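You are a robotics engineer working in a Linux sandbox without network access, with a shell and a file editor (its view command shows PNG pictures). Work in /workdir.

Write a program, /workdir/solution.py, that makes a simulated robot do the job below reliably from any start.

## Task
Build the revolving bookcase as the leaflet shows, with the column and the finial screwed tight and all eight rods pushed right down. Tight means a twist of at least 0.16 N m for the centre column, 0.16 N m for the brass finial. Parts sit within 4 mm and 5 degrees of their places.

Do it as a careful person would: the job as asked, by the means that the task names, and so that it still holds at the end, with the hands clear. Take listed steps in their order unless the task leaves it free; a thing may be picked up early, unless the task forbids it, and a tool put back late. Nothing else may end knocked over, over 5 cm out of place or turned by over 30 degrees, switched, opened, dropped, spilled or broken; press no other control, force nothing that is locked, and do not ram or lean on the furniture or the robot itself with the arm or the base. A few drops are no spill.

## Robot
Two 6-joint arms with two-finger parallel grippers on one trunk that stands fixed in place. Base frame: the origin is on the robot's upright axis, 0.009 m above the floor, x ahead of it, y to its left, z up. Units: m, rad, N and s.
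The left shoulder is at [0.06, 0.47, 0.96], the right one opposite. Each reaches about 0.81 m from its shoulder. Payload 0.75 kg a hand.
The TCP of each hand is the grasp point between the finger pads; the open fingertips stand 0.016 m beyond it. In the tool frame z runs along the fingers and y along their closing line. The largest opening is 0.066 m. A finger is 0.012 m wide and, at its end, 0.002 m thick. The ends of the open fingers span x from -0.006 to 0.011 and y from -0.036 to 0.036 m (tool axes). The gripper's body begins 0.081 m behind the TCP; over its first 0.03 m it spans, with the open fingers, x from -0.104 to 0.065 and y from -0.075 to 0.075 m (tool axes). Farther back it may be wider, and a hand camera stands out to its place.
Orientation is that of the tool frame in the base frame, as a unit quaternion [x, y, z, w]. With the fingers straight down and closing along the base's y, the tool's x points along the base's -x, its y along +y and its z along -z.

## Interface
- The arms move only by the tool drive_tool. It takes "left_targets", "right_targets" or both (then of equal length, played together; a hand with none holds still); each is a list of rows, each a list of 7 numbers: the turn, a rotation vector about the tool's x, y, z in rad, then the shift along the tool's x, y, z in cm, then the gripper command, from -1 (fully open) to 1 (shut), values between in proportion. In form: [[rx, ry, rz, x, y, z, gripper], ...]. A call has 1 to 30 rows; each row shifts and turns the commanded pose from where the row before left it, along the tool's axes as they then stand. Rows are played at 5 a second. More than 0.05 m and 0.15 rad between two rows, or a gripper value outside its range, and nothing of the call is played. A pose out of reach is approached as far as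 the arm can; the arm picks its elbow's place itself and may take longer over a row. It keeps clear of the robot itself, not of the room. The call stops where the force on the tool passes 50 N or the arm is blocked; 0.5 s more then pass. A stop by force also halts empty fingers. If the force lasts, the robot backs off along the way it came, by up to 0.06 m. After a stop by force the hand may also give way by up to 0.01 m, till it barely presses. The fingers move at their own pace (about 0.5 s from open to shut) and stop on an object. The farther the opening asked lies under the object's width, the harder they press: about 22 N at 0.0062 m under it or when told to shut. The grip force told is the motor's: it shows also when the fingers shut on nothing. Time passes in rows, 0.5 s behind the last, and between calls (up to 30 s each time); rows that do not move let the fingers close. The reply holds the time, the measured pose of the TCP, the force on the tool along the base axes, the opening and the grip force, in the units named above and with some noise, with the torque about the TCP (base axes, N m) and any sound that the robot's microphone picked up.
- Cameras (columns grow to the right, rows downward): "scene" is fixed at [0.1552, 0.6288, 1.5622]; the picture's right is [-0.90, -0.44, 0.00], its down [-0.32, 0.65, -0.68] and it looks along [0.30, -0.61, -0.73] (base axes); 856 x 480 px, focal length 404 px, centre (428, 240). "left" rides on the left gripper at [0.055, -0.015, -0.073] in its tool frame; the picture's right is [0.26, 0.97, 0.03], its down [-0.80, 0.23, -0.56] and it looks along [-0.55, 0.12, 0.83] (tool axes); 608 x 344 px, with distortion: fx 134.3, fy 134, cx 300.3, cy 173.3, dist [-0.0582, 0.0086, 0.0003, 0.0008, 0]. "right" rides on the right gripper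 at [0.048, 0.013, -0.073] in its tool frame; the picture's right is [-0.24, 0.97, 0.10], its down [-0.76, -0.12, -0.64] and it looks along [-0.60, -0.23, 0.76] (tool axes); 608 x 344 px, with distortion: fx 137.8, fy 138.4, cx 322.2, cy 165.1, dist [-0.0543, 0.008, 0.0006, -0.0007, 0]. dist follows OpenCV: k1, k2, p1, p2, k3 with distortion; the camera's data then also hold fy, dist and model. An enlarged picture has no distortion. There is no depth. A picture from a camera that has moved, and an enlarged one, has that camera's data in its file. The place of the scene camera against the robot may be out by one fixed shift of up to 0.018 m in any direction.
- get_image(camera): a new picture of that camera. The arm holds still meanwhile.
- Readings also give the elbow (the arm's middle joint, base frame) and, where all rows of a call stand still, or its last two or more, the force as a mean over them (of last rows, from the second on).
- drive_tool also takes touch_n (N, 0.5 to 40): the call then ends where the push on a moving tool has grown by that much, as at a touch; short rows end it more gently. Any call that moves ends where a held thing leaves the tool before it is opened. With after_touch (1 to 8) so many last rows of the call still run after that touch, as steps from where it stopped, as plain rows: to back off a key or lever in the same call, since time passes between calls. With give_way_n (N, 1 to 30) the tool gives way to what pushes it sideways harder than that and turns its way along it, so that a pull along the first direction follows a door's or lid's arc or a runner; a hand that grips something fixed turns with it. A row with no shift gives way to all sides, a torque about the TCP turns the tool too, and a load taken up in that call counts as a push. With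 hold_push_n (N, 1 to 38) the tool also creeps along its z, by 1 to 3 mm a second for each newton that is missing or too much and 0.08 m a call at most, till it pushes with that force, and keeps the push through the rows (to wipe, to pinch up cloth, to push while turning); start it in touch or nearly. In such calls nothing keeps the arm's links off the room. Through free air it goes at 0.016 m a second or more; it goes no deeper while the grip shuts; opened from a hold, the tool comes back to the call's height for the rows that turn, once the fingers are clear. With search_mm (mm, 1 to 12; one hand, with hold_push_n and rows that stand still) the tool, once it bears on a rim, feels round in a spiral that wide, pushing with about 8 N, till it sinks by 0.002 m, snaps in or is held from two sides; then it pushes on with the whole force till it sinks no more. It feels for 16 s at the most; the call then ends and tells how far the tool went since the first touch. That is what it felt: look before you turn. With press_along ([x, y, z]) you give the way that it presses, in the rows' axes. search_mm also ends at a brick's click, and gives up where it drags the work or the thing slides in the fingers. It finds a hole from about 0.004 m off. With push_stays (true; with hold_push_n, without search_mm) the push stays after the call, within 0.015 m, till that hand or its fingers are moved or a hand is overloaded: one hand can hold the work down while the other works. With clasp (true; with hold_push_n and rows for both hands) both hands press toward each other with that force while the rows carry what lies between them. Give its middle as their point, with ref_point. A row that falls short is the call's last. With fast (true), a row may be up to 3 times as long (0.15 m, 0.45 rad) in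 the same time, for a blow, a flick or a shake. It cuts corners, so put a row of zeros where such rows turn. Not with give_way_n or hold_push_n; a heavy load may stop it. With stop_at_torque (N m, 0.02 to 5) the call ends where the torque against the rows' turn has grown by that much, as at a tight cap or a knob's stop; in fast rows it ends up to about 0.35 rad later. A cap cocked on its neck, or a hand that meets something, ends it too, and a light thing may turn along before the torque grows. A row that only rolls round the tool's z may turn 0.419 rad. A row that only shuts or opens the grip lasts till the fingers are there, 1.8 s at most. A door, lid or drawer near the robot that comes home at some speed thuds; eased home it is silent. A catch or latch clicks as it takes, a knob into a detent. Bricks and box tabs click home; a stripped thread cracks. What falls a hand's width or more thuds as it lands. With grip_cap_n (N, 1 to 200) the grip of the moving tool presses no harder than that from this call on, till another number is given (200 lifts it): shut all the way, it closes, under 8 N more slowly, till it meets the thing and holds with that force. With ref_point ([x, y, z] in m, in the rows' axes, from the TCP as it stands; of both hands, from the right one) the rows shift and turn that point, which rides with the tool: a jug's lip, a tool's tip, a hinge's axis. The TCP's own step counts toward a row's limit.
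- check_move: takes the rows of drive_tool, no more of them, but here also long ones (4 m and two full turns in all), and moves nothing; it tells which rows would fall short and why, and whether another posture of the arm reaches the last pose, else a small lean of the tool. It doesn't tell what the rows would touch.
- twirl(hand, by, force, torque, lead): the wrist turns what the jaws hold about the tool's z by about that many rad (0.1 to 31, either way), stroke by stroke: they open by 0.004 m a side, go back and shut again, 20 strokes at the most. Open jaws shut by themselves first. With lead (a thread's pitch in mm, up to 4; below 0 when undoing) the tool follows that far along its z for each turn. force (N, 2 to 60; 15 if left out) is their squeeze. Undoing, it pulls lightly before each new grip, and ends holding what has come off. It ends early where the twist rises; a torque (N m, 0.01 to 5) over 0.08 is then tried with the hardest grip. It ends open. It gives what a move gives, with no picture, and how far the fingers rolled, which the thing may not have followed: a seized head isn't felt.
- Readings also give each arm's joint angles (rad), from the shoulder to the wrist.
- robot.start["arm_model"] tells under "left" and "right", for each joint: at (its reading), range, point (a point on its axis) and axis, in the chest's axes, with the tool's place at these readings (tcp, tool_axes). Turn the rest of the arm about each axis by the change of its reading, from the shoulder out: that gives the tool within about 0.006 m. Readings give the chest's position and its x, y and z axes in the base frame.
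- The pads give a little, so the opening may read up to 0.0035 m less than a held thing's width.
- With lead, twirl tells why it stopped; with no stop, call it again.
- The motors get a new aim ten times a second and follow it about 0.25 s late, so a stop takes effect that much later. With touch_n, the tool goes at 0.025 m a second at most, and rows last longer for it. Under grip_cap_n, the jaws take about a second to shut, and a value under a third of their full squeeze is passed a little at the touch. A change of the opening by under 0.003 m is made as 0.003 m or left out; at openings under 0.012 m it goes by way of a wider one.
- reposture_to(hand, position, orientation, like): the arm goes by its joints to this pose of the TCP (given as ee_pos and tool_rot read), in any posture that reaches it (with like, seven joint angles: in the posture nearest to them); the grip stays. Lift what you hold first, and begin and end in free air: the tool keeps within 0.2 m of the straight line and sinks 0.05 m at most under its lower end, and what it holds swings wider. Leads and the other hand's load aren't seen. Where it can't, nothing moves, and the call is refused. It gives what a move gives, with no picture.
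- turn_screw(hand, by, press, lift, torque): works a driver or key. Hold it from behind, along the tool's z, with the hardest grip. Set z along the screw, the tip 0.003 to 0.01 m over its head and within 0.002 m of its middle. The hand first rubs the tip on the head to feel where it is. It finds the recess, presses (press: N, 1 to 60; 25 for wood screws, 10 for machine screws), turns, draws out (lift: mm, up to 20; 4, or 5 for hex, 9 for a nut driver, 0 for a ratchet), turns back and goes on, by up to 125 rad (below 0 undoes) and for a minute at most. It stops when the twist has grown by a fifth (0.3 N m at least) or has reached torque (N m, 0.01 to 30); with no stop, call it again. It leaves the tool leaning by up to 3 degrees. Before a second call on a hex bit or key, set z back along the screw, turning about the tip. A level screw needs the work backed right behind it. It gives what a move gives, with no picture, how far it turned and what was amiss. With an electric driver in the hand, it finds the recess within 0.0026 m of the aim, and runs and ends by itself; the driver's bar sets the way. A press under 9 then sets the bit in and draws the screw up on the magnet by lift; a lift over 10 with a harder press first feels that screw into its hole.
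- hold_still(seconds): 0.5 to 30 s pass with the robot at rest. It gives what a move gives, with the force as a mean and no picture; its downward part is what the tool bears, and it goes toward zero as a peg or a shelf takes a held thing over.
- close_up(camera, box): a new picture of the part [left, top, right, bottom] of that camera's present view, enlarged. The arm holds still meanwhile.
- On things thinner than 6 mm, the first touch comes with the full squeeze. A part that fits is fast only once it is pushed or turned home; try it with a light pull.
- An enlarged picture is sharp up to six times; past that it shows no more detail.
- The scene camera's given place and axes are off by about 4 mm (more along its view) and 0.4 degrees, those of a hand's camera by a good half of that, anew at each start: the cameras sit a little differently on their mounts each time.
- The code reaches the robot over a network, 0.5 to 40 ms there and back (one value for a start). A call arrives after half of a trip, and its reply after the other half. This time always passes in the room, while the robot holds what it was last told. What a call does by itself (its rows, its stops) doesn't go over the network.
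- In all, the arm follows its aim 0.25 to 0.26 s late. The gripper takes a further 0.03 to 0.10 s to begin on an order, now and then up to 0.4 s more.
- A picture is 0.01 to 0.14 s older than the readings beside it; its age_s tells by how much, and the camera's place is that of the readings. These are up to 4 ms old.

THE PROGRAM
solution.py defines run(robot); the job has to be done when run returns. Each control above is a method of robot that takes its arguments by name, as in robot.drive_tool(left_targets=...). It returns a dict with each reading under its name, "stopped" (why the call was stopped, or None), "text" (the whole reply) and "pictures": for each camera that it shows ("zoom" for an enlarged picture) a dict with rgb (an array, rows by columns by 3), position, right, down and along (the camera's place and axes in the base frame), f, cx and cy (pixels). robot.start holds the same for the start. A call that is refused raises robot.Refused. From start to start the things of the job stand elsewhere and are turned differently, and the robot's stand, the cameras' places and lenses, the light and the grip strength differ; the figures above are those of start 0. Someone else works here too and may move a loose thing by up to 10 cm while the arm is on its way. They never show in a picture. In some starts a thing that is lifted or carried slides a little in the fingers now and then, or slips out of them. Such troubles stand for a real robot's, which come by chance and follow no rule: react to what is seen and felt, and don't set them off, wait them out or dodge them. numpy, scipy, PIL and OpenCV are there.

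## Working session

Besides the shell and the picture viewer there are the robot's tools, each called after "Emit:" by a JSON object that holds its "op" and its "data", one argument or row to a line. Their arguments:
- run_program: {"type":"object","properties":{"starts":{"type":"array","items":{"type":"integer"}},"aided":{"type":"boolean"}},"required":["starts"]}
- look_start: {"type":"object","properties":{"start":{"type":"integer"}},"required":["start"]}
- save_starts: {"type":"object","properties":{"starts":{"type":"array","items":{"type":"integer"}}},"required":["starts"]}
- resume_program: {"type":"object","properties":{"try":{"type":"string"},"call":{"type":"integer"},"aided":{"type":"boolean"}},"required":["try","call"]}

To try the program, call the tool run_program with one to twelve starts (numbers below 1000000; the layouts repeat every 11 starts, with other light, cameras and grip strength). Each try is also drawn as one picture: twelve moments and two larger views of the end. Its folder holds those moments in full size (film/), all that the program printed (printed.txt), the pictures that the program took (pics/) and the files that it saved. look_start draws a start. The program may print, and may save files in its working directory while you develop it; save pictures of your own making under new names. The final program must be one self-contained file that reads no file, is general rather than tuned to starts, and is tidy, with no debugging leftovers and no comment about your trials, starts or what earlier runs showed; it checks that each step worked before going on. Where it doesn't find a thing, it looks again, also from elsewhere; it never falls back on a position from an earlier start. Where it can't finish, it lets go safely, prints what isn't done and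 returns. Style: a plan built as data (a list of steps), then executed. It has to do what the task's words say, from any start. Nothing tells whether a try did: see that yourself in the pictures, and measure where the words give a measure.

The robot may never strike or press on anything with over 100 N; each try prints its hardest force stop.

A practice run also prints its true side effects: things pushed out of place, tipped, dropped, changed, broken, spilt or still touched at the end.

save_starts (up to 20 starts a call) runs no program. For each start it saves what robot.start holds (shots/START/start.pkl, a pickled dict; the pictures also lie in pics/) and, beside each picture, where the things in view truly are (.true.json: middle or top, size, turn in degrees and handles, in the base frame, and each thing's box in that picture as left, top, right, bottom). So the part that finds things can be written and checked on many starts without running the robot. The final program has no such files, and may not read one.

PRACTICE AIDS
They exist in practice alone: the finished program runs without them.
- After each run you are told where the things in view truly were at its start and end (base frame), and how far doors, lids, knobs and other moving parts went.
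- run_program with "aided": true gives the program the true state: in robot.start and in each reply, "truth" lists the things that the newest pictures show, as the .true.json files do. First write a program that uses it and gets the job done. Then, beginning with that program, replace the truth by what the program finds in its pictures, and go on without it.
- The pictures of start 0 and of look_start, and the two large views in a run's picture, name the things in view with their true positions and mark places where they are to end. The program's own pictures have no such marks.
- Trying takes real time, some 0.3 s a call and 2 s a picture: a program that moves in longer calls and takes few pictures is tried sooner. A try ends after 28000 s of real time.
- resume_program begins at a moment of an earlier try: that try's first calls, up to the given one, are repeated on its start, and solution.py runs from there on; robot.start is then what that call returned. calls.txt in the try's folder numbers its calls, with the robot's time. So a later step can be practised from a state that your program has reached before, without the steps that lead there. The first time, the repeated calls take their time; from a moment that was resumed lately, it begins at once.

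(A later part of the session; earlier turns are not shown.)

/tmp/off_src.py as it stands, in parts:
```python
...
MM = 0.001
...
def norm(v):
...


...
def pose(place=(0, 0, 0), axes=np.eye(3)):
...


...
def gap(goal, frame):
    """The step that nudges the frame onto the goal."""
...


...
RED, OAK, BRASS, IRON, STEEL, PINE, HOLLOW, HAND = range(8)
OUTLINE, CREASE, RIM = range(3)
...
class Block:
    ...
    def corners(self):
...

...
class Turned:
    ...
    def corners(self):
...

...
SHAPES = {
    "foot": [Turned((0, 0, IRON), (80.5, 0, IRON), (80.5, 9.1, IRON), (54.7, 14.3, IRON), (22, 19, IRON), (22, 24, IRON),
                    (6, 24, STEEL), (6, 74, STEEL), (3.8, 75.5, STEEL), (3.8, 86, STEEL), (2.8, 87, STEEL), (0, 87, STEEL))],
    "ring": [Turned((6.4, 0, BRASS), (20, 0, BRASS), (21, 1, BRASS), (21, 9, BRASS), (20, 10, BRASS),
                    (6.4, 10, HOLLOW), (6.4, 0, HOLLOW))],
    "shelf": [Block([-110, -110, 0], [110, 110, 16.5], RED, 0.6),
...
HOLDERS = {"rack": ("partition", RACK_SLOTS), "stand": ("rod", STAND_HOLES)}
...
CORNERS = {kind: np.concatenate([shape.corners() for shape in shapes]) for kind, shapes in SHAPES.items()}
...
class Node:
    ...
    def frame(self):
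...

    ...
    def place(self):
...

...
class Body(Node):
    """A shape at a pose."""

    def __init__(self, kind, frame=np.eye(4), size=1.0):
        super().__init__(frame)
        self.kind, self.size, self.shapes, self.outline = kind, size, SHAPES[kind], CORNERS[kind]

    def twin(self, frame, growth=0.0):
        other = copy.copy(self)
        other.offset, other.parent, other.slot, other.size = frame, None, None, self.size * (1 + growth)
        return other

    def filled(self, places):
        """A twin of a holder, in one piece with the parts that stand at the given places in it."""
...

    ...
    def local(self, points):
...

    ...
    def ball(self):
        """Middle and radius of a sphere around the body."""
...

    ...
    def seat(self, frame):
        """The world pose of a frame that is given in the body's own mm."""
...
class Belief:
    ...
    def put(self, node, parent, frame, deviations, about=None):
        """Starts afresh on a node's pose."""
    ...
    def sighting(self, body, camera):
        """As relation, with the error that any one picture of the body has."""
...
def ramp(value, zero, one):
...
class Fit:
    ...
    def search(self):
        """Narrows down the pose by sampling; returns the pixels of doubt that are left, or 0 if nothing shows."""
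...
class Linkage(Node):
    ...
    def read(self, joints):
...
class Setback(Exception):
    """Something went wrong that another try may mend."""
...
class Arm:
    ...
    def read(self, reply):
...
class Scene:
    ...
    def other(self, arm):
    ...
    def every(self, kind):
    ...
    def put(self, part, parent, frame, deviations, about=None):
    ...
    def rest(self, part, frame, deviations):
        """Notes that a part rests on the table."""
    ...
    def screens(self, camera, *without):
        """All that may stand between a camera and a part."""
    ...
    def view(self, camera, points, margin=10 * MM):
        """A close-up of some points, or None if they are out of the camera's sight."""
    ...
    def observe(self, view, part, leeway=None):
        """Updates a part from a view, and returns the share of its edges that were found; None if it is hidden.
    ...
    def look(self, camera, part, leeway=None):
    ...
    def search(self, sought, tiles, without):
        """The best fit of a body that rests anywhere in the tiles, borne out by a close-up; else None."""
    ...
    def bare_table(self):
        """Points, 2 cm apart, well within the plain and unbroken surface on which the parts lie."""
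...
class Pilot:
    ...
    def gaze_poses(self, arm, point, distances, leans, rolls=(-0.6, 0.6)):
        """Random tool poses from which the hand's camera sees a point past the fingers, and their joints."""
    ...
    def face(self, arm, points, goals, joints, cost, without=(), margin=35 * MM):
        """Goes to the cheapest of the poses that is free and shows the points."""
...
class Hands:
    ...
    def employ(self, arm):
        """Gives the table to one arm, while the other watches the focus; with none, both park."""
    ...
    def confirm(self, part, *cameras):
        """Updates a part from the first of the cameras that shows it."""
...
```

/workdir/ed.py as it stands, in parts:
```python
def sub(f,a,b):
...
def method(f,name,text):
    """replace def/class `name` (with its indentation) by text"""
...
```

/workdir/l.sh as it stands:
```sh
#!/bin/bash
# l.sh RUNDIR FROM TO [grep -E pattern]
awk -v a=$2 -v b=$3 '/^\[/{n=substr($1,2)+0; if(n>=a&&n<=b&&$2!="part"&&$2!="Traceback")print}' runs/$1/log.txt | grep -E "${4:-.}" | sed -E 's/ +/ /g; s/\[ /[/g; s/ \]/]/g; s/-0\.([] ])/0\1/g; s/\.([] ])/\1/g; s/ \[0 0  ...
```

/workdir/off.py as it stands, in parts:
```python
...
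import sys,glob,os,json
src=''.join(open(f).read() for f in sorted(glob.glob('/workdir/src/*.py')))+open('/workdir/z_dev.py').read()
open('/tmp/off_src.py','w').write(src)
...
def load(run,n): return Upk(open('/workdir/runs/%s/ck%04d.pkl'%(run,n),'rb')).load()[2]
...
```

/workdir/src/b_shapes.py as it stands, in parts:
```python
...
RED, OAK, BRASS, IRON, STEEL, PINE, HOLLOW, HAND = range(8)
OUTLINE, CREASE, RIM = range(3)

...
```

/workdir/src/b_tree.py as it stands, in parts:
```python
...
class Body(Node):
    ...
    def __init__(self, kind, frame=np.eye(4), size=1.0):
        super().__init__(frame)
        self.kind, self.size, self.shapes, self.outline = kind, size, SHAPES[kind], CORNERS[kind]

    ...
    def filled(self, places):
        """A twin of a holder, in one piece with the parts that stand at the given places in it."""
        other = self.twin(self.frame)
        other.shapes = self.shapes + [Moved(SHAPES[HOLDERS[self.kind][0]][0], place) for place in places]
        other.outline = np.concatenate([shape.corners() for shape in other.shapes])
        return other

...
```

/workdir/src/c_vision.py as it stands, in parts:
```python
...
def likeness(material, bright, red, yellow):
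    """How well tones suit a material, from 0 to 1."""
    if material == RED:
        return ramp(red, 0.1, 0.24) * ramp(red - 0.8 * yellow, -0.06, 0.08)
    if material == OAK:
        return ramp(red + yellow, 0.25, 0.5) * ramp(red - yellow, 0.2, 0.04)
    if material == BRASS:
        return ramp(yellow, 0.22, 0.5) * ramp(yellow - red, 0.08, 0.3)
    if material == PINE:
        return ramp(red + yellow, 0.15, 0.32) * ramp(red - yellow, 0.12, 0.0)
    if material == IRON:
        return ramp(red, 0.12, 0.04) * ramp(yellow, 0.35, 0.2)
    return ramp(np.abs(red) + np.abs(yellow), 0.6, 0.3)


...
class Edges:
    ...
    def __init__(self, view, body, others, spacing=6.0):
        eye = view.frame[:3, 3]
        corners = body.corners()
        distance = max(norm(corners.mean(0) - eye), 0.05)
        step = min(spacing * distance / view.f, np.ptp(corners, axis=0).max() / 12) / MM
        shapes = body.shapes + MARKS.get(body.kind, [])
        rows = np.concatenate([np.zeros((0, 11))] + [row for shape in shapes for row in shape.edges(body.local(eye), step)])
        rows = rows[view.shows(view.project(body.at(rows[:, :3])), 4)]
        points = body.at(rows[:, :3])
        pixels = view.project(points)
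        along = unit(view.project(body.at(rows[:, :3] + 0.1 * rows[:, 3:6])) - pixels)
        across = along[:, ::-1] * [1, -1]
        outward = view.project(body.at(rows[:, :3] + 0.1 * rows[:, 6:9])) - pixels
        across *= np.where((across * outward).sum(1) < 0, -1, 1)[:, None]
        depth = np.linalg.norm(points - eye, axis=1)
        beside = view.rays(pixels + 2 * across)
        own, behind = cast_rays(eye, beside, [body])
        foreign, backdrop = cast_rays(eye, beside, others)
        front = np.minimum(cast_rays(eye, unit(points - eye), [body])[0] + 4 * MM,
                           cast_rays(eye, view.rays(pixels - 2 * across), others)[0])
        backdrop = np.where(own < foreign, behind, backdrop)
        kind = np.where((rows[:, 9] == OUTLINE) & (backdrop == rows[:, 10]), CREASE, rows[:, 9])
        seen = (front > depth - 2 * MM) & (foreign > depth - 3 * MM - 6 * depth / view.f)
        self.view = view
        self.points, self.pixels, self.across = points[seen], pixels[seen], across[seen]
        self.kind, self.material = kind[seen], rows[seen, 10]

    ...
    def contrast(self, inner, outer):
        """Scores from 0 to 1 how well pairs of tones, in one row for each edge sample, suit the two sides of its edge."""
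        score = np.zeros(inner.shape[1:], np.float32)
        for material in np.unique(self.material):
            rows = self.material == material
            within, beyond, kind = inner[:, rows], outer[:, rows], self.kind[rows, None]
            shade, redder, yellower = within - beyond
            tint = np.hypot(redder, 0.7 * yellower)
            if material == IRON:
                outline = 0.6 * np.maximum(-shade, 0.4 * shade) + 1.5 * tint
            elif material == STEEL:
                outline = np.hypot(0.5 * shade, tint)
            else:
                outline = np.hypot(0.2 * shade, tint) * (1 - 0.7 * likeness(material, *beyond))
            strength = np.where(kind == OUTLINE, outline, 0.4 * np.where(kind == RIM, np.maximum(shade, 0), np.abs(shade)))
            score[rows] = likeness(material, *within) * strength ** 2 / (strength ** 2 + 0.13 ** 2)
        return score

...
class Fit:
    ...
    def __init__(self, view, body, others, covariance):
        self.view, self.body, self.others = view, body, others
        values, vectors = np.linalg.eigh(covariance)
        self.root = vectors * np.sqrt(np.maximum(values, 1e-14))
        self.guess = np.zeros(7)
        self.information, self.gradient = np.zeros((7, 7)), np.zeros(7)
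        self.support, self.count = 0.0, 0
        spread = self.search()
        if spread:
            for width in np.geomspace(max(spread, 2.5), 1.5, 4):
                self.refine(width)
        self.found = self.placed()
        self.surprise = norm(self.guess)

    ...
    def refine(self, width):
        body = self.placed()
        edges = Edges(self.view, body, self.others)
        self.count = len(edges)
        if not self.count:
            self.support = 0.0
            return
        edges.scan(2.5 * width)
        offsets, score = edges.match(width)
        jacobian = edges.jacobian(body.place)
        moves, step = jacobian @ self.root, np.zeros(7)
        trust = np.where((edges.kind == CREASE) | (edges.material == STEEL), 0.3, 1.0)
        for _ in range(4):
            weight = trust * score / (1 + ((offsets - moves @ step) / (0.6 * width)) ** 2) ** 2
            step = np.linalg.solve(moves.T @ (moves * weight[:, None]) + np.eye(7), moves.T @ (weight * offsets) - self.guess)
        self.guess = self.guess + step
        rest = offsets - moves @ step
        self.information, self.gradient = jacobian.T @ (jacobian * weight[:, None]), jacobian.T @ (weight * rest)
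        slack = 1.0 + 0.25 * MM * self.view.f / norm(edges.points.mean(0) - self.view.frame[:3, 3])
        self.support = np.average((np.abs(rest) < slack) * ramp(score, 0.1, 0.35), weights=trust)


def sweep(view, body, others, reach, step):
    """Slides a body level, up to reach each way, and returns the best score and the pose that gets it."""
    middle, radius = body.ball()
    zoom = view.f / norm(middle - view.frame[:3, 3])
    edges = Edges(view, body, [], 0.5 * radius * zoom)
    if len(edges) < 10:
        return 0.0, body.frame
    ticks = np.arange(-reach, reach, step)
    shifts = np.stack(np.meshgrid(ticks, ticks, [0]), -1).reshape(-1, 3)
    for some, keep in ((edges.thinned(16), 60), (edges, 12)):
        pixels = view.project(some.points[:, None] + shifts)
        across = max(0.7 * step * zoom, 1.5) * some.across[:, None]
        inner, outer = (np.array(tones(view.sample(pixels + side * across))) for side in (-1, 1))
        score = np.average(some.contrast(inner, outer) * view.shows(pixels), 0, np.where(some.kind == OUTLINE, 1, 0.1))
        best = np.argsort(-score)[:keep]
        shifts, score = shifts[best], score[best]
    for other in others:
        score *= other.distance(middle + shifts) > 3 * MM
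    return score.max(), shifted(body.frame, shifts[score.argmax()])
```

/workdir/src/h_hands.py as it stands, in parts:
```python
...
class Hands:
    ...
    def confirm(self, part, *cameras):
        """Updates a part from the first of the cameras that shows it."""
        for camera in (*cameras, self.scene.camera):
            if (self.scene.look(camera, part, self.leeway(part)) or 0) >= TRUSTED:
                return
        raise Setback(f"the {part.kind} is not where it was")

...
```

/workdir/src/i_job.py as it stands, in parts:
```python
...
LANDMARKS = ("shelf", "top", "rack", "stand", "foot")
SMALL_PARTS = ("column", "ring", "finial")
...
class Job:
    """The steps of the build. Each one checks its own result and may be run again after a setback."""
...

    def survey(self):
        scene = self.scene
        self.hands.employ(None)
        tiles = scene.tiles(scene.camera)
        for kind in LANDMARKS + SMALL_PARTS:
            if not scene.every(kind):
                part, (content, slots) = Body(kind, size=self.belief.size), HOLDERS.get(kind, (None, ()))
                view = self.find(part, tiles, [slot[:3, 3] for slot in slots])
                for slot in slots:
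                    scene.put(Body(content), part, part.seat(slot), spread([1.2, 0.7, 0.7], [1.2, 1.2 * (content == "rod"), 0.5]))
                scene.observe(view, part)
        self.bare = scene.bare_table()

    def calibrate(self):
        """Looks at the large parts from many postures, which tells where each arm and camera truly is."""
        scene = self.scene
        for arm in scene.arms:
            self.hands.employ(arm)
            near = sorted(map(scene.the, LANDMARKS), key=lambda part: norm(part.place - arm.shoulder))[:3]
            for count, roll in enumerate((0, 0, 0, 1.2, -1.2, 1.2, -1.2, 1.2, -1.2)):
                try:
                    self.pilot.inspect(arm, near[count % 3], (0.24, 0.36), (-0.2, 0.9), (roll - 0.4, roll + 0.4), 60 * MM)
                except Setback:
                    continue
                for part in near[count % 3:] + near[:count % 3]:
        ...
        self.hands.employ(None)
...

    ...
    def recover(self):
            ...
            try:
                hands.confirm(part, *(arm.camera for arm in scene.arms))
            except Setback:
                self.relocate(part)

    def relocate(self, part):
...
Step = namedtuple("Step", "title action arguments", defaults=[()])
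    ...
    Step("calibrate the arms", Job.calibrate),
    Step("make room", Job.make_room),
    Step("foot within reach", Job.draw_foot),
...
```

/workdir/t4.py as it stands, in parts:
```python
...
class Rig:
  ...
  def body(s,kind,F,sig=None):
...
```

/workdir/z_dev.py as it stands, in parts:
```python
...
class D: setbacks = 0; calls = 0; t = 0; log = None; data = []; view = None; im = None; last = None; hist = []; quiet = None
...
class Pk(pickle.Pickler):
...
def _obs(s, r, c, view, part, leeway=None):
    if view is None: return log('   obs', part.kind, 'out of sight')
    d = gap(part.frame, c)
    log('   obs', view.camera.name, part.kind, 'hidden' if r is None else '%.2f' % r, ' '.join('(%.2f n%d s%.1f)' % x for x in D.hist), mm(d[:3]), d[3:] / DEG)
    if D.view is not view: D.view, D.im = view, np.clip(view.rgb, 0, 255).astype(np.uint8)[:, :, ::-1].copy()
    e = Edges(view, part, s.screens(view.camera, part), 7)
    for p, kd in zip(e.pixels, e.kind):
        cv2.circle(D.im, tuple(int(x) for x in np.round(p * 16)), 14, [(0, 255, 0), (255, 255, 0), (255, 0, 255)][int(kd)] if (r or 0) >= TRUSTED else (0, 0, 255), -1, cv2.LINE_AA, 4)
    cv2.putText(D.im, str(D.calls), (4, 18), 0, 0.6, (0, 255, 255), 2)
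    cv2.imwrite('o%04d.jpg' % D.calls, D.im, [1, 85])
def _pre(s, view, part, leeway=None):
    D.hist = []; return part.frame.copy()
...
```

View /workdir/v/a.png

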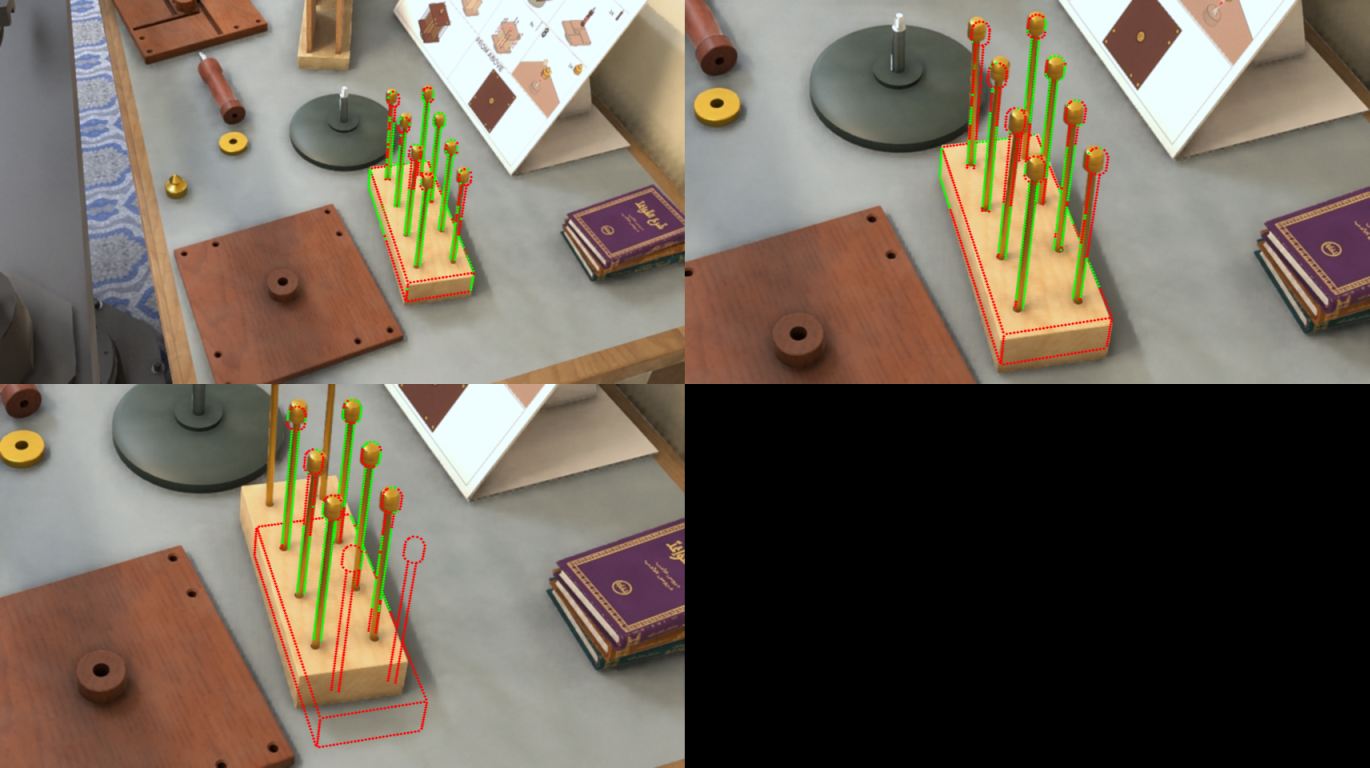

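```bash
cd /workdir && cat ed.py && cat > e1.py <<'E'
from ed import *
sub('b_shapes','OUTLINE, CREASE, RIM = range(3)','WOODS = RED, OAK, PINE\nOUTLINE, OVERLAP, CREASE, RIM = range(4)')
sub('c_vision','return ramp(red + yellow, 0.25, 0.5) * ramp(red - yellow, 0.2, 0.04)','return ramp(red + yellow, 0.2, 0.42) * ramp(red - yellow, 0.3, 0.12)')
sub('c_vision','''        kind = np.where((rows[:, 9] == OUTLINE) & (backdrop == rows[:, 10]), CREASE, rows[:, 9])
''','''        kind = np.select([rows[:, 9] != OUTLINE, backdrop == rows[:, 10], np.isin([backdrop, rows[:, 10]], WOODS).all(0)],
                         [rows[:, 9], CREASE, OVERLAP], OUTLINE)
''')
sub('c_vision','''            strength = np.where(kind == OUTLINE, outline, 0.4 * np.where(kind == RIM, np.maximum(shade, 0), np.abs(shade)))
''','''            strength = np.choose(kind, [outline, np.hypot(0.35 * shade, tint), np.hypot(0.8 * shade, tint), 0.4 * np.maximum(shade, 0)])
''')
sub('c_vision','self.kind, self.material = kind[seen], rows[seen, 10]','self.kind, self.material = kind[seen].astype(int), rows[seen, 10]')
sub('c_vision','np.where(some.kind == OUTLINE, 1, 0.1)','np.where(some.kind < CREASE, 1, 0.1)')
sub('c_vision','''        spread = self.search()
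        if spread:
            for width in np.geomspace(max(spread, 2.5), 1.5, 4):
''','''        self.zoom = view.f / norm(body.ball()[0] - view.frame[:3, 3])
        spread = self.search()
        if spread:
            for width in np.geomspace(max(spread, 2.5), 1.5, 4) + body.play * self.zoom:
''')
sub('c_vision','slack = 1.0 + 0.25 * MM * self.view.f','slack = 1.0 + (0.25 * MM + body.play) * self.view.f')
sub('c_vision','''        self.zoom = view.f / norm(body.ball()[0] - view.frame[:3, 3])
''','')
sub('c_vision','body.play * self.zoom','body.play * view.f / norm(body.place - view.frame[:3, 3])')
sub('b_tree','self.kind, self.size, self.shapes, self.outline = kind, size, SHAPES[kind], CORNERS[kind]','self.kind, self.size, self.shapes, self.outline, self.play = kind, size, SHAPES[kind], CORNERS[kind], 0.0')
sub('b_tree','other.outline = np.concatenate([shape.corners() for shape in other.shapes])','other.outline, other.play = np.concatenate([shape.corners() for shape in other.shapes]), 2 * MM')
sub('h_hands','''        for camera in (*cameras, self.scene.camera):
''','''        for camera in dict.fromkeys((*cameras, self.scene.camera, *(arm.camera for arm in self.scene.arms))):
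''')
sub('h_hands','"""Updates a part from the first of the cameras that shows it."""','"""Updates a part from the first camera that shows it, beginning with the given ones."""')
sub('i_job','hands.confirm(part, *(arm.camera for arm in scene.arms))','hands.confirm(part)')
E
python3 e1.py && timeout 100 python3 t8.py
```

```text
def sub(f,a,b):
    f='/workdir/src/'+f+'.py'
    s=open(f).read(); assert s.count(a)==1,(f,s.count(a),a); open(f,'w').write(s.replace(a,b))
def method(f,name,text):
    """replace def/class `name` (with its indentation) by text"""
    import re
    f='/workdir/src/'+f+'.py';s=open(f).read()
    m=list(re.finditer(r'^( *)(def|class) '+name+r'\b',s,re.M));assert len(m)==1,(name,len(m));m=m[0]
    e=re.compile(r'\n+(?= {0,%d}\S)'%len(m.group(1))).search(s,m.end())
    open(f,'w').write(s[:m.start()]+text.strip('\n')+(s[e.start():] if e else '\n'))
[0.94 1.   1.1 ] 0.7378780102461642 0.9575107410757228 ['008', '009', '010', '011', '012', '013', '014', '015', '016', '018', '019', '020']
0.90 644 [ 561.5 -372.2  737.9] 85 0.932
0.91 644 [ 561.5 -372.2  737.9] 85 0.932
0.60 634 [ 560.4 -412.7  737.9] 85 0.909
0.61 634 [ 560.3 -412.9  737.9] 85 0.91
0.42 421 [ 539.1 -370.   737.8] 68 0.935
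0.41 502 [ 577.1 -365.2  737.9] 61 0.905
0.41 601 [ 578.7 -340.9  737.9] 38 0.922
0.36 640 [ 560.1 -376.6  737.9] 51 0.96
0.38 654 [ 564.6 -362.1  737.9] 121 0.913
0.39 620 [ 543.1 -404.8  737.9] 36 0.92
0.90 1020 [ 561.9 -371.1  737.9] 85 0.93
```

```bash
cd /workdir && python3 - <<'E'
import json,glob,numpy as np
np.set_printoptions(precision=1,suppress=True,linewidth=200)
t=json.load(open(glob.glob('shots/16/pics/*scene.true.json')[0]))
T=t if isinstance(t,list) else t[list(t)[0]]
print(str(t)[:300])
for s in range(0,20):
    t=json.load(open(glob.glob(f'shots/{s}/pics/*scene.true.json')[0]))
    T=t if isinstance(t,list) else t['things']
    g=lambda w:[x for x in T if w in x['name']]
    R=g('rod');P=g('partition');S=g('shelf')
    if len(R)<8 or len(P)<4: print(s,len(R),len(P));continue
    k=S[0]['size'][0]/.22
    def sv(X):
        m=np.array([x['middle'][:2] for x in X]);m-=m.mean(0);return np.linalg.svd(m)[1]/np.sqrt(len(m))*1000/k
    print(s,round(k,3),sv(R),sv(P),np.array(R[0]['size'])*1000/k,np.array(P[0]['size'])*1000/k,np.array(g('ring')[0]['size'])*1000/k,np.array(g('foot')[0]['size'])*1000/k,np.array(g('column')[0]['size'])*1000/k if g('column') else '')
E
```

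```text
{'time_s': 0.0, 'things': [{'name': 'bookcase foot', 'centre': [0.541, -0.154, 0.789], 'size': [0.154, 0.154, 0.086], 'yaw': -99.0, 'tilt': 0, 'foot_top_z': [0.746, 0.832], 'box': [411, 264, 489, 326]}, {'name': 'bearing ring', 'centre': [0.383, -0.139, 0.751], 'size': [0.041, 0.041, 0.009], 'yaw': Traceback (most recent call last):
  File "<stdin>", line 15, in <module>
  File "<stdin>", line 14, in sv
KeyError: 'middle'
```

```bash
cd /workdir && python3 - <<'E'
import json,glob,numpy as np
np.set_printoptions(precision=1,suppress=True,linewidth=200)
for s in range(0,12):
    T=json.load(open(glob.glob(f'shots/{s}/pics/*scene.true.json')[0]))['things']
    g=lambda w:[x for x in T if w in x['name']]
    R=g('rod');P=g('partition');S=g('shelf') or g('top board')
    k=S[0]['size'][0]/.22
    def sv(X,n):
        if len(X)<n: return ''
        m=np.array([x['centre'][:2] for x in X]);m-=m.mean(0);return np.linalg.svd(m)[1]/np.sqrt(len(m))*1000
    z=lambda w:np.array(g(w)[0]['size'])*1000 if g(w) else ''
    print(s,round(k,3),sv(R,8),sv(P,4),*[z(w) for w in ('rod','partition','ring','foot','column','shelf','top board')])
E
```

```text
0 0.973 [54.6 22.3] [68.3 23.4] [ 14.  14. 184.] [117.   8. 157.] [41. 41. 10.] [156. 156.  86.]  [214. 214.  39.] [214. 214.  27.]
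1 1.055 [58.9 24.2] [73.6 25. ] [ 15.  15. 198.] [126.   8. 169.] [44. 44. 10.] [168. 168.  93.]  [232. 232.  42.] [232. 232.  29.]
2 0.973 [54.2 22.2] [67.9 23.4] [ 14.  14. 183.] [116.   8. 156.] [41. 41. 10.] [155. 155.  86.]  [214. 214.  39.] [214. 214.  27.]
3 0.936 [52.4 21.7] [65.2 22.5] [ 13.  13. 177.] [113.   8. 151.] [39. 39.  9.] [150. 150.  83.]  [206. 206.  38.] [206. 206.  26.]
4 0.955 [53.4 21.9] [67.  22.8] [ 13.  13. 180.] [115.   8. 154.] [40. 40.  9.] [153. 153.  85.]  [210. 210.  38.] [210. 210.  27.]
5 0.964 [53.5 21.1] [67.2 23.2] [ 14.  14. 182.] [116.   8. 155.] [41. 41.  9.] [154. 154.  86.]  [212. 212.  39.] [212. 212.  27.]
6 0.968 [53.7 22.5] [67.6 23. ] [ 14.  14. 182.] [116.   8. 156.] [41. 41.  9.] [155. 155.  86.]  [213. 213.  39.] [213. 213.  27.]
7 1.05 [58.6 24. ] [73.6 25.2] [ 15.  15. 198.] [126.   8. 169.] [44. 44. 10.] [168. 168.  93.]  [231. 231.  42.] [231. 231.  29.]
8 1.0 [55.8 23. ] [70. 24.] [ 14.  14. 189.] [120.   8. 161.] [42. 42. 10.] [160. 160.  89.]  [220. 220.  40.] [220. 220.  28.]
9 0.986 [54.3 22.5] [68.7 23.6] [ 14.  14. 186.] [118.   8. 159.] [41. 41. 10.] [158. 158.  87.]  [217. 217.  39.] [217. 217.  28.]
10 0.991 [55.7 22.8] [69.6 23.8] [ 14.  14. 187.] [119.   8. 160.] [42. 42. 10.] [159. 159.  88.]  [218. 218.  40.] [218. 218.  28.]
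11 0.973 [54.6 22.3] [68.3 23.4] [ 14.  14. 184.] [117.   8. 157.] [41. 41. 10.] [156. 156.  86.]  [214. 214.  39.] [214. 214.  27.]
```

```bash
cd /workdir && grep -n "SETBACK" runs/025_start13/log.txt | head -3; n=$(grep "SETBACK" runs/025_start13/log.txt | head -1 | sed -E 's/\[([0-9]+)\].*/\1/'); ./l.sh 025_start13 $((n-14)) $((n+18)); ls runs/025_start13 | grep -v -E '^o[0-9]|^ck'; grep -v '^\[' runs/025_start13/printed.txt | head
```

```text
203:[236] SETBACK the fingers missed the shelf pinch <- seize <- take <- fetch <- fetch_for <- stack <- stack_board <- act
393:[480] SETBACK the partition is not where it was confirm <- seize <- take <- fetch <- fetch_for <- slot_partition <- act
403:[488] SETBACK the partition is not where it was confirm <- seize <- take <- fetch <- fetch_for <- slot_partition <- act
[223] obs scene foot .81 (.81 n397 s1.3) [.2 .4 0]
[223] obs left foot .54 (.55 n222 s1.5) (.41 n220 s.7)
[224] obs right ring .74 (.74 n118 s.7) (.75 n117 s.4) [.2 -.1 .1] [0 .1 0]
[224] STEP 5 shelf on the spindle t 353 cpu 18
[224] take shelf [412.4 198.9 733] left .02 dir [-9 -15 -98] [-.3 -.6 39.5]
[226] travel right [368.7 -336.8 899] miss [.8 -3.3 -.9] q [-10 29 123 69 91 -121] cpu .0
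[227] travel left [413 198.4 822.5] miss [.1 -3.7 2.4] q [-37 24 106 -1 40 3] cpu .0
[228] obs left shelf .96 (.96 n323 s1.0) [0 -.1 .1]
[229] glide left [413 198.4 807.5] miss [.8 -.9 .2] [0 -.1 .1] F [.6 -.4 1.6] w 65.9 
[230] obs left shelf .96 (.96 n347 s1.0) [0 -.1 -.1]
[231] glide left [413 198.3 776.4] miss [.5 .3 .8] [0 -.4 -.2] F [.8 -.5 1.1] w 65.9 
[232] obs left shelf .91 (.91 n382 s1.1)
[234] trim 2 off [.8 -.5 .9]
[235] jaws left 31.1 moved [-2.4 -1 -2.8] F [-1.6 1.4 1.2]
[236] jaws left 64.0 moved [1.4 .7 .4] F [-2 1.2 -.5]
[236] SETBACK the fingers missed the shelf pinch <- seize <- take <- fetch <- fetch_for <- stack <- stack_board <- act
[238] jaws left 64.0 moved [.1 -.1 0] F [.3 -.1 -.1]
[239] glide left [413 198.2 821] miss [-.6 -.6 -.6] [-.3 -.1 -.2] F [-.1 .3 -2.2] w 64.0 
[240] obs left shelf .94 (.02 n320 s.8) (.94 n325 s2.1) [-13.4 8.9 .2] [0 0 5]
[240] STEP 5 shelf on the spindle t 384 cpu 18
[240] take shelf [399.1 207.7 733.2] left .02 dir [-9 -15 -98] [-.3 -.6 39.5]
[241] travel left [399.7 207.3 822.7] miss [-1.5 1 -.6] q [-38 22 109 0 38 -3] cpu .0
[242] obs left shelf .96 (.96 n323 s.9) [-.1 .1 0]
[243] glide left [399.6 207.4 807.6] miss [1.1 .1 .2] [.1 -.1 .1] F [1 -.5 1.3] w 64.0 
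[244] obs left shelf .95 (.95 n334 s1.0) [-.1 .1 0]
[245] glide left [399.5 207.5 776.6] miss [-.2 -.7 .2] [-.3 0 -.4] F [.5 -.2 1.2] w 64.0 
[246] obs left shelf .93 (.93 n374 s1.2)
[248] trim 2 off [.7 -.3 1.1]
[249] jaws left 36.6 moved F [-2.3 1.5 1.5]
[250] glide left [400.2 207.1 823.6] miss [4.6 -3.9 8.4] [-.7 -.7 .2] F [-.5 -.1 -8.3] w 36.6 
[251] glide left [400.2 207.1 823.6] miss [2 -.9 2.7] [-.2 -.5 -.2] F [-.2 -.1 -8.2] w 36.6 
[252] obs left shelf .90 (.90 n249 s.9) [.5 0 -.3] [0 -.6 0]
[253] obs scene shelf .78 (.78 n408 s.7) [0 .1 -.1]
[254] travel left [342.4 -32.9 880] miss [-.3 -1.7 2.8] q [-61 43 59 1 68 -4] cpu .1
calls.txt
data.pkl
film
film.png
log.txt
pics
printed.txt
solution.py
shelf on the spindle: the fingers missed the shelf
partition 1 in its groove: the partition is not where it was
partition 1 in its groove: the partition is not where it was
FAILED RuntimeError('the partition is not where it was')
```

```bash
cd /workdir && cat > e1.py <<'E'
from ed import *
sub('b_tree','self.kind, self.size, self.shapes, self.outline, self.play = kind, size, SHAPES[kind], CORNERS[kind], 0.0','self.kind, self.size, self.shapes, self.outline = kind, size, SHAPES[kind], CORNERS[kind]')
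sub('b_tree','''    """A shape at a pose."""
''','''    """A shape at a pose. Its play tells how far its pieces may be out of place."""

    play = 0.0
''')
method('i_job','find','''
    def find(self, part, tiles):
        """Looks for a part, or a holder with what stands in it, anywhere in some close-ups; tells whether it is there."""
        scene = self.scene
        content, slots = HOLDERS.get(part.kind, (None, ()))
        inside = [other for other in scene.parts if other.parent is part]
        slots = () if part in scene.parts else slots
        places = [slot[:3, 3] for slot in slots] + [part.local(other.place) for other in inside if content]
        fit = scene.search(part.filled(places) if places else part, tiles, [part, *inside])
        if fit:
            scene.rest(part, fit.found.frame, spread([15, 15, 0.1], [0, 0, 4]))
            for slot in slots:
                scene.put(Body(content), part, part.seat(slot), spread([1.2, 0.7, 0.7], [1.2, 1.2 * (content == "rod"), 0.5]))
            scene.observe(fit.view, part)
        return bool(fit)

    def vantages(self):
        """Sets of close-ups of the table: with the arms parked, and then from either hand held over it."""
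        scene = self.scene
        self.hands.employ(None)
        yield scene.tiles(scene.camera)
        for out, arm in itertools.product((0.1, 0.4), scene.arms):
            spot = np.array([0.42, arm.side * out, scene.height])
            self.hands.employ(arm)
            goals, joints = self.pilot.gaze_poses(arm, spot, (0.36, 0.46), (0, 0.8))
            self.pilot.face(arm, spot[None], goals, joints, -10 * goals[:, 2, 3])
            yield scene.tiles(arm.camera, spot[:2] + [[-0.23, -0.26], [0.29, 0.26]])
            yield scene.tiles(scene.camera)

    def seek(self, part):
        if not any(self.find(part, tiles) for tiles in self.vantages()):
            raise Setback(f"the {part.kind} is nowhere to be seen")

    def missing(self):
        return (Body(kind, size=self.belief.size) for kind in LANDMARKS + SMALL_PARTS if not self.scene.every(kind))
''')
method('i_job','survey','''
    def survey(self):
        """Finds what the scene camera shows, and looks further only while there is too little to calibrate on."""
        for tiles in self.vantages():
            for part in self.missing():
                self.find(part, tiles)
            if sum(part.kind in LANDMARKS for part in self.missing()) < 2:
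                return
        raise Setback("too few parts are to be seen")

    def gather(self):
        for part in self.missing():
            self.seek(part)
        self.hands.employ(None)
        for part in self.scene.parts:
            self.scene.look(self.scene.camera, part)
        self.bare = self.scene.bare_table()
''')
sub('i_job','''        self.hands.employ(None)
        for part in scene.parts:
            scene.look(scene.camera, part)
''','')
sub('i_job','near = sorted(map(scene.the, LANDMARKS), key','near = sorted((part for part in scene.parts if part.kind in LANDMARKS), key')
sub('i_job','''    Step("make room"''','''    Step("find the hidden parts", Job.gather),
    Step("make room"''')
sub('i_job','self.relocate(part)','self.seek(part if part.parent is scene.table else part.parent)')
import re
s=open('src/i_job.py').read();s=re.sub(r'    def relocate.*?\n\n','',s,flags=re.S,count=1);open('src/i_job.py','w').write(s)
s=open('z_dev.py').read()
s=s.replace("    d = gap(part.frame, c)\n","""    d = gap(part.frame, c)
    with open('obs.pkl', 'ab') as f: Pk(f).dump(dict(n=D.calls, k=view.k, cam=view.camera.name, gains=view.camera.gains, frame=view.frame, f=view.f, part=part.twin(part.frame), on=getattr(part.parent, 'kind', 'table' if part.parent is s.table else 'hand'), cov=s.belief.sighting(part, view.camera)[1], r=r, screens=[(b.kind, b.frame.astype('f4'), b.size) for b in s.screens(view.camera, part)]))
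""")
s=s.replace("def _pre(","D.k = 0\nwrapm(View, '__init__', lambda s, *a: (setattr(s, 'k', D.k), setattr(D, 'k', D.k + 1)))\ndef _pre(")
s=s.replace("[(0, 255, 0), (255, 255, 0), (255, 0, 255)]","[(0, 255, 0), (0, 255, 160), (255, 255, 0), (255, 0, 255)]")
open('z_dev.py','w').write(s)
E
python3 e1.py && python3 build.py ck=runs/025_start11/ck0558.pkl first=8 loose=2
```

```text
(no output)
```

Emit:
{"op": "resume_program", "data": {
  "try": "025_start11",
  "call": 558
}}

```text
start 11: the program ran to its end; ended at 1515 s after 402 calls; force stops 0; side effects: none; picture: runs/026_start11/film.png
truly, at the start (base frame, m): bookcase foot middle [0.53, -0.109, 0.774], turned 161.0 degrees; bearing ring middle [0.274, -0.015, 0.735], turned -139.0 degrees; grooved shelf middle [0.351, 0.274, 0.75], turned -85.0 degrees; partition middle [0.539, 0.309, 0.815], turned -80.0 degrees; partition middle [0.585, 0.318, 0.815], turned -80.0 degrees; partition middle [0.563, 0.175, 0.815], turned -80.0 degrees; partition middle [0.609, 0.183, 0.815], turned -80.0 degrees; top board middle [0.333, -0.352, 0.744], turned -92.0 degrees; gallery rod middle [0.514, -0.269, 0.828], turned -77.0 degrees; gallery rod middle [0.558, -0.259, 0.828], turned -77.0 degrees; gallery rod middle [0.525, -0.316, 0.828], turned -77.0 degrees; gallery rod middle [0.569, -0.306, 0.828], turned -77.0 degrees; gallery rod middle [0.537, -0.364, 0.828], turned -77.0 degrees; gallery rod middle [0.58, -0.354, 0.828], turned -77.0 degrees; gallery rod middle [0.548, -0.412, 0.828], turned -77.0 degrees; gallery rod middle [0.591, -0.401, 0.828], turned -77.0 degrees
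truly, at the end (base frame, m): bookcase foot middle [0.338, 0.026, 0.774], turned 163.0 degrees; bearing ring middle [0.339, 0.025, 0.761], turned 159.0 degrees; grooved shelf middle [0.339, 0.025, 0.785], turned 158.0 degrees; partition middle [0.326, 0.077, 0.852], turned -112.0 degrees; partition middle [0.391, 0.037, 0.852], turned 158.0 degrees; partition middle [0.345, -0.024, 0.852], turned 68.0 degrees; partition middle [0.289, 0.019, 0.852], turned -22.0 degrees; top board middle [0.338, 0.026, 0.945], turned 76.0 degrees; gallery rod middle [0.514, -0.269, 0.828], turned -77.0 degrees; gallery rod middle [0.558, -0.259, 0.828], turned -77.0 degrees; gallery rod middle [0.525, -0.316, 0.828], turned -77.0 degrees; gallery rod middle [0.569, -0.306, 0.828], turned -77.0 degrees; gallery rod middle [0.228, -0.046, 0.875], turned 63.0 degrees; gallery rod middle [0.58, -0.354, 0.828], turned -77.0 degrees; gallery rod middle [0.548, -0.411, 0.828], turned -77.0 degrees; gallery rod middle [0.591, -0.401, 0.828], turned -77.0 degrees
rod 1 pushed down: the rod is not as it was in the fingers
rod 1 pushed down: the rod is not as it was in the fingers
FAILED RuntimeError('stopped in row 8 (right hand): the held thing left the tool; the commanded pose is now the measured one')
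```

```bash
cd /workdir && ./l.sh 026_start11 0 2000 'STEP|SETB|revolve|take|sink' | cut -c1-150
```

```text
[558] STEP 8 partition 1 in its groove t 0 cpu 1
[558] take partition [539.3 312.8 737.2] left .69 dir [-17 0 -98] [-.7 0 143.9]
[602] sink False {'swinging': True} miss [1.9 -.4 -2.5] push -1 [-2, 0, 0, 1, 3, 8] F [-3.4 3.6 8.6]
[612] STEP 9 partition 2 in its groove t 1028 cpu 6
[612] take partition [585.3 322.1 737.2] left .23 dir [-17 0 -98] [-.7 0 143.8]
[658] sink False {'swinging': True} miss [-1.2 1.1 -2] push -0 [-1, -1, 3, 0, 3, 5] F [-.1 2.3 4.9]
[668] STEP 10 partition 3 in its groove t 1104 cpu 8
[668] take partition [563.1 180.7 737.3] left 1.34 dir [0 -9 -100] [3 1.1 143.4]
[717] sink False {'swinging': True} miss [-2.7 1.3 -1.1] push 0 [-2, -2, -1, 1, 2, 10] F [.5 .2 10]
[726] STEP 11 partition 4 in its groove t 1194 cpu 11
[726] revolve -90
[726] take partition [293.3 25.5 774] left 1.09 dir [0 0 -100] [18.4 0 143.5]
[743] take partition [609.1 188.8 737.4] left .65 dir [-34 0 -94] [23 0 143.7]
[778] sink False {'swinging': True} miss [2.6 -3.4 -1.2] push -1 [-1, 0, 0, 0, 3, 5] F [-2.3 3.6 5.2]
[786] STEP 12 partitions upright t 1286 cpu 14
[789] take partition [392.9 40.6 774.7] left .55 dir [0 0 -100] [24.4 0 143.5]
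[812] STEP 13 top board on the pin t 1320 cpu 15
[812] take top [332.9 -346.9 731.5] right .41 dir [0 -34 -94] [0 1.6 30.8]
[850] sink True {'swinging': True} miss [1.2 1.3 -.4] push -3 [-3, -4] F [-3 -4.7 -4.3]
[855] sink False {} miss [-.1 -2.2 -3.3] push -4 [-2, -1, -1, -1, 7] F [.1 -1.8 6.6]
[869] STEP 14 rod 1 pushed down t 1413 cpu 18
[869] take rod [535.4 -359.5 737.3] right 1.16 dir [-24 -24 -94] [.9 .9 185.1]
[911] sink True {'swinging': True} miss [3.7 -1.2 1.1] push -1 [0, 0, 0, -1, 0] F [-1 -2.1 -.9]
[916] SETBACK the rod is not as it was in the fingers sight <- lower <- insert_rod <- act
[918] STEP 14 rod 1 pushed down t 1478 cpu 20
[940] sink True {'swinging': True} miss [-1.3 .1 .9] push 0 [0, 0, -2, 0, -1] F [-1.5 -3.2 -2.2]
[957] SETBACK the rod is not as it was in the fingers sight <- lower <- insert_rod <- act
[959] STEP 14 rod 1 pushed down t 1512 cpu 22
[960] SETBACK stopped in row 8 (right hand): the held thing left the tool; the commanded pose is now the measured one send <- follow <- travel <- brin
```

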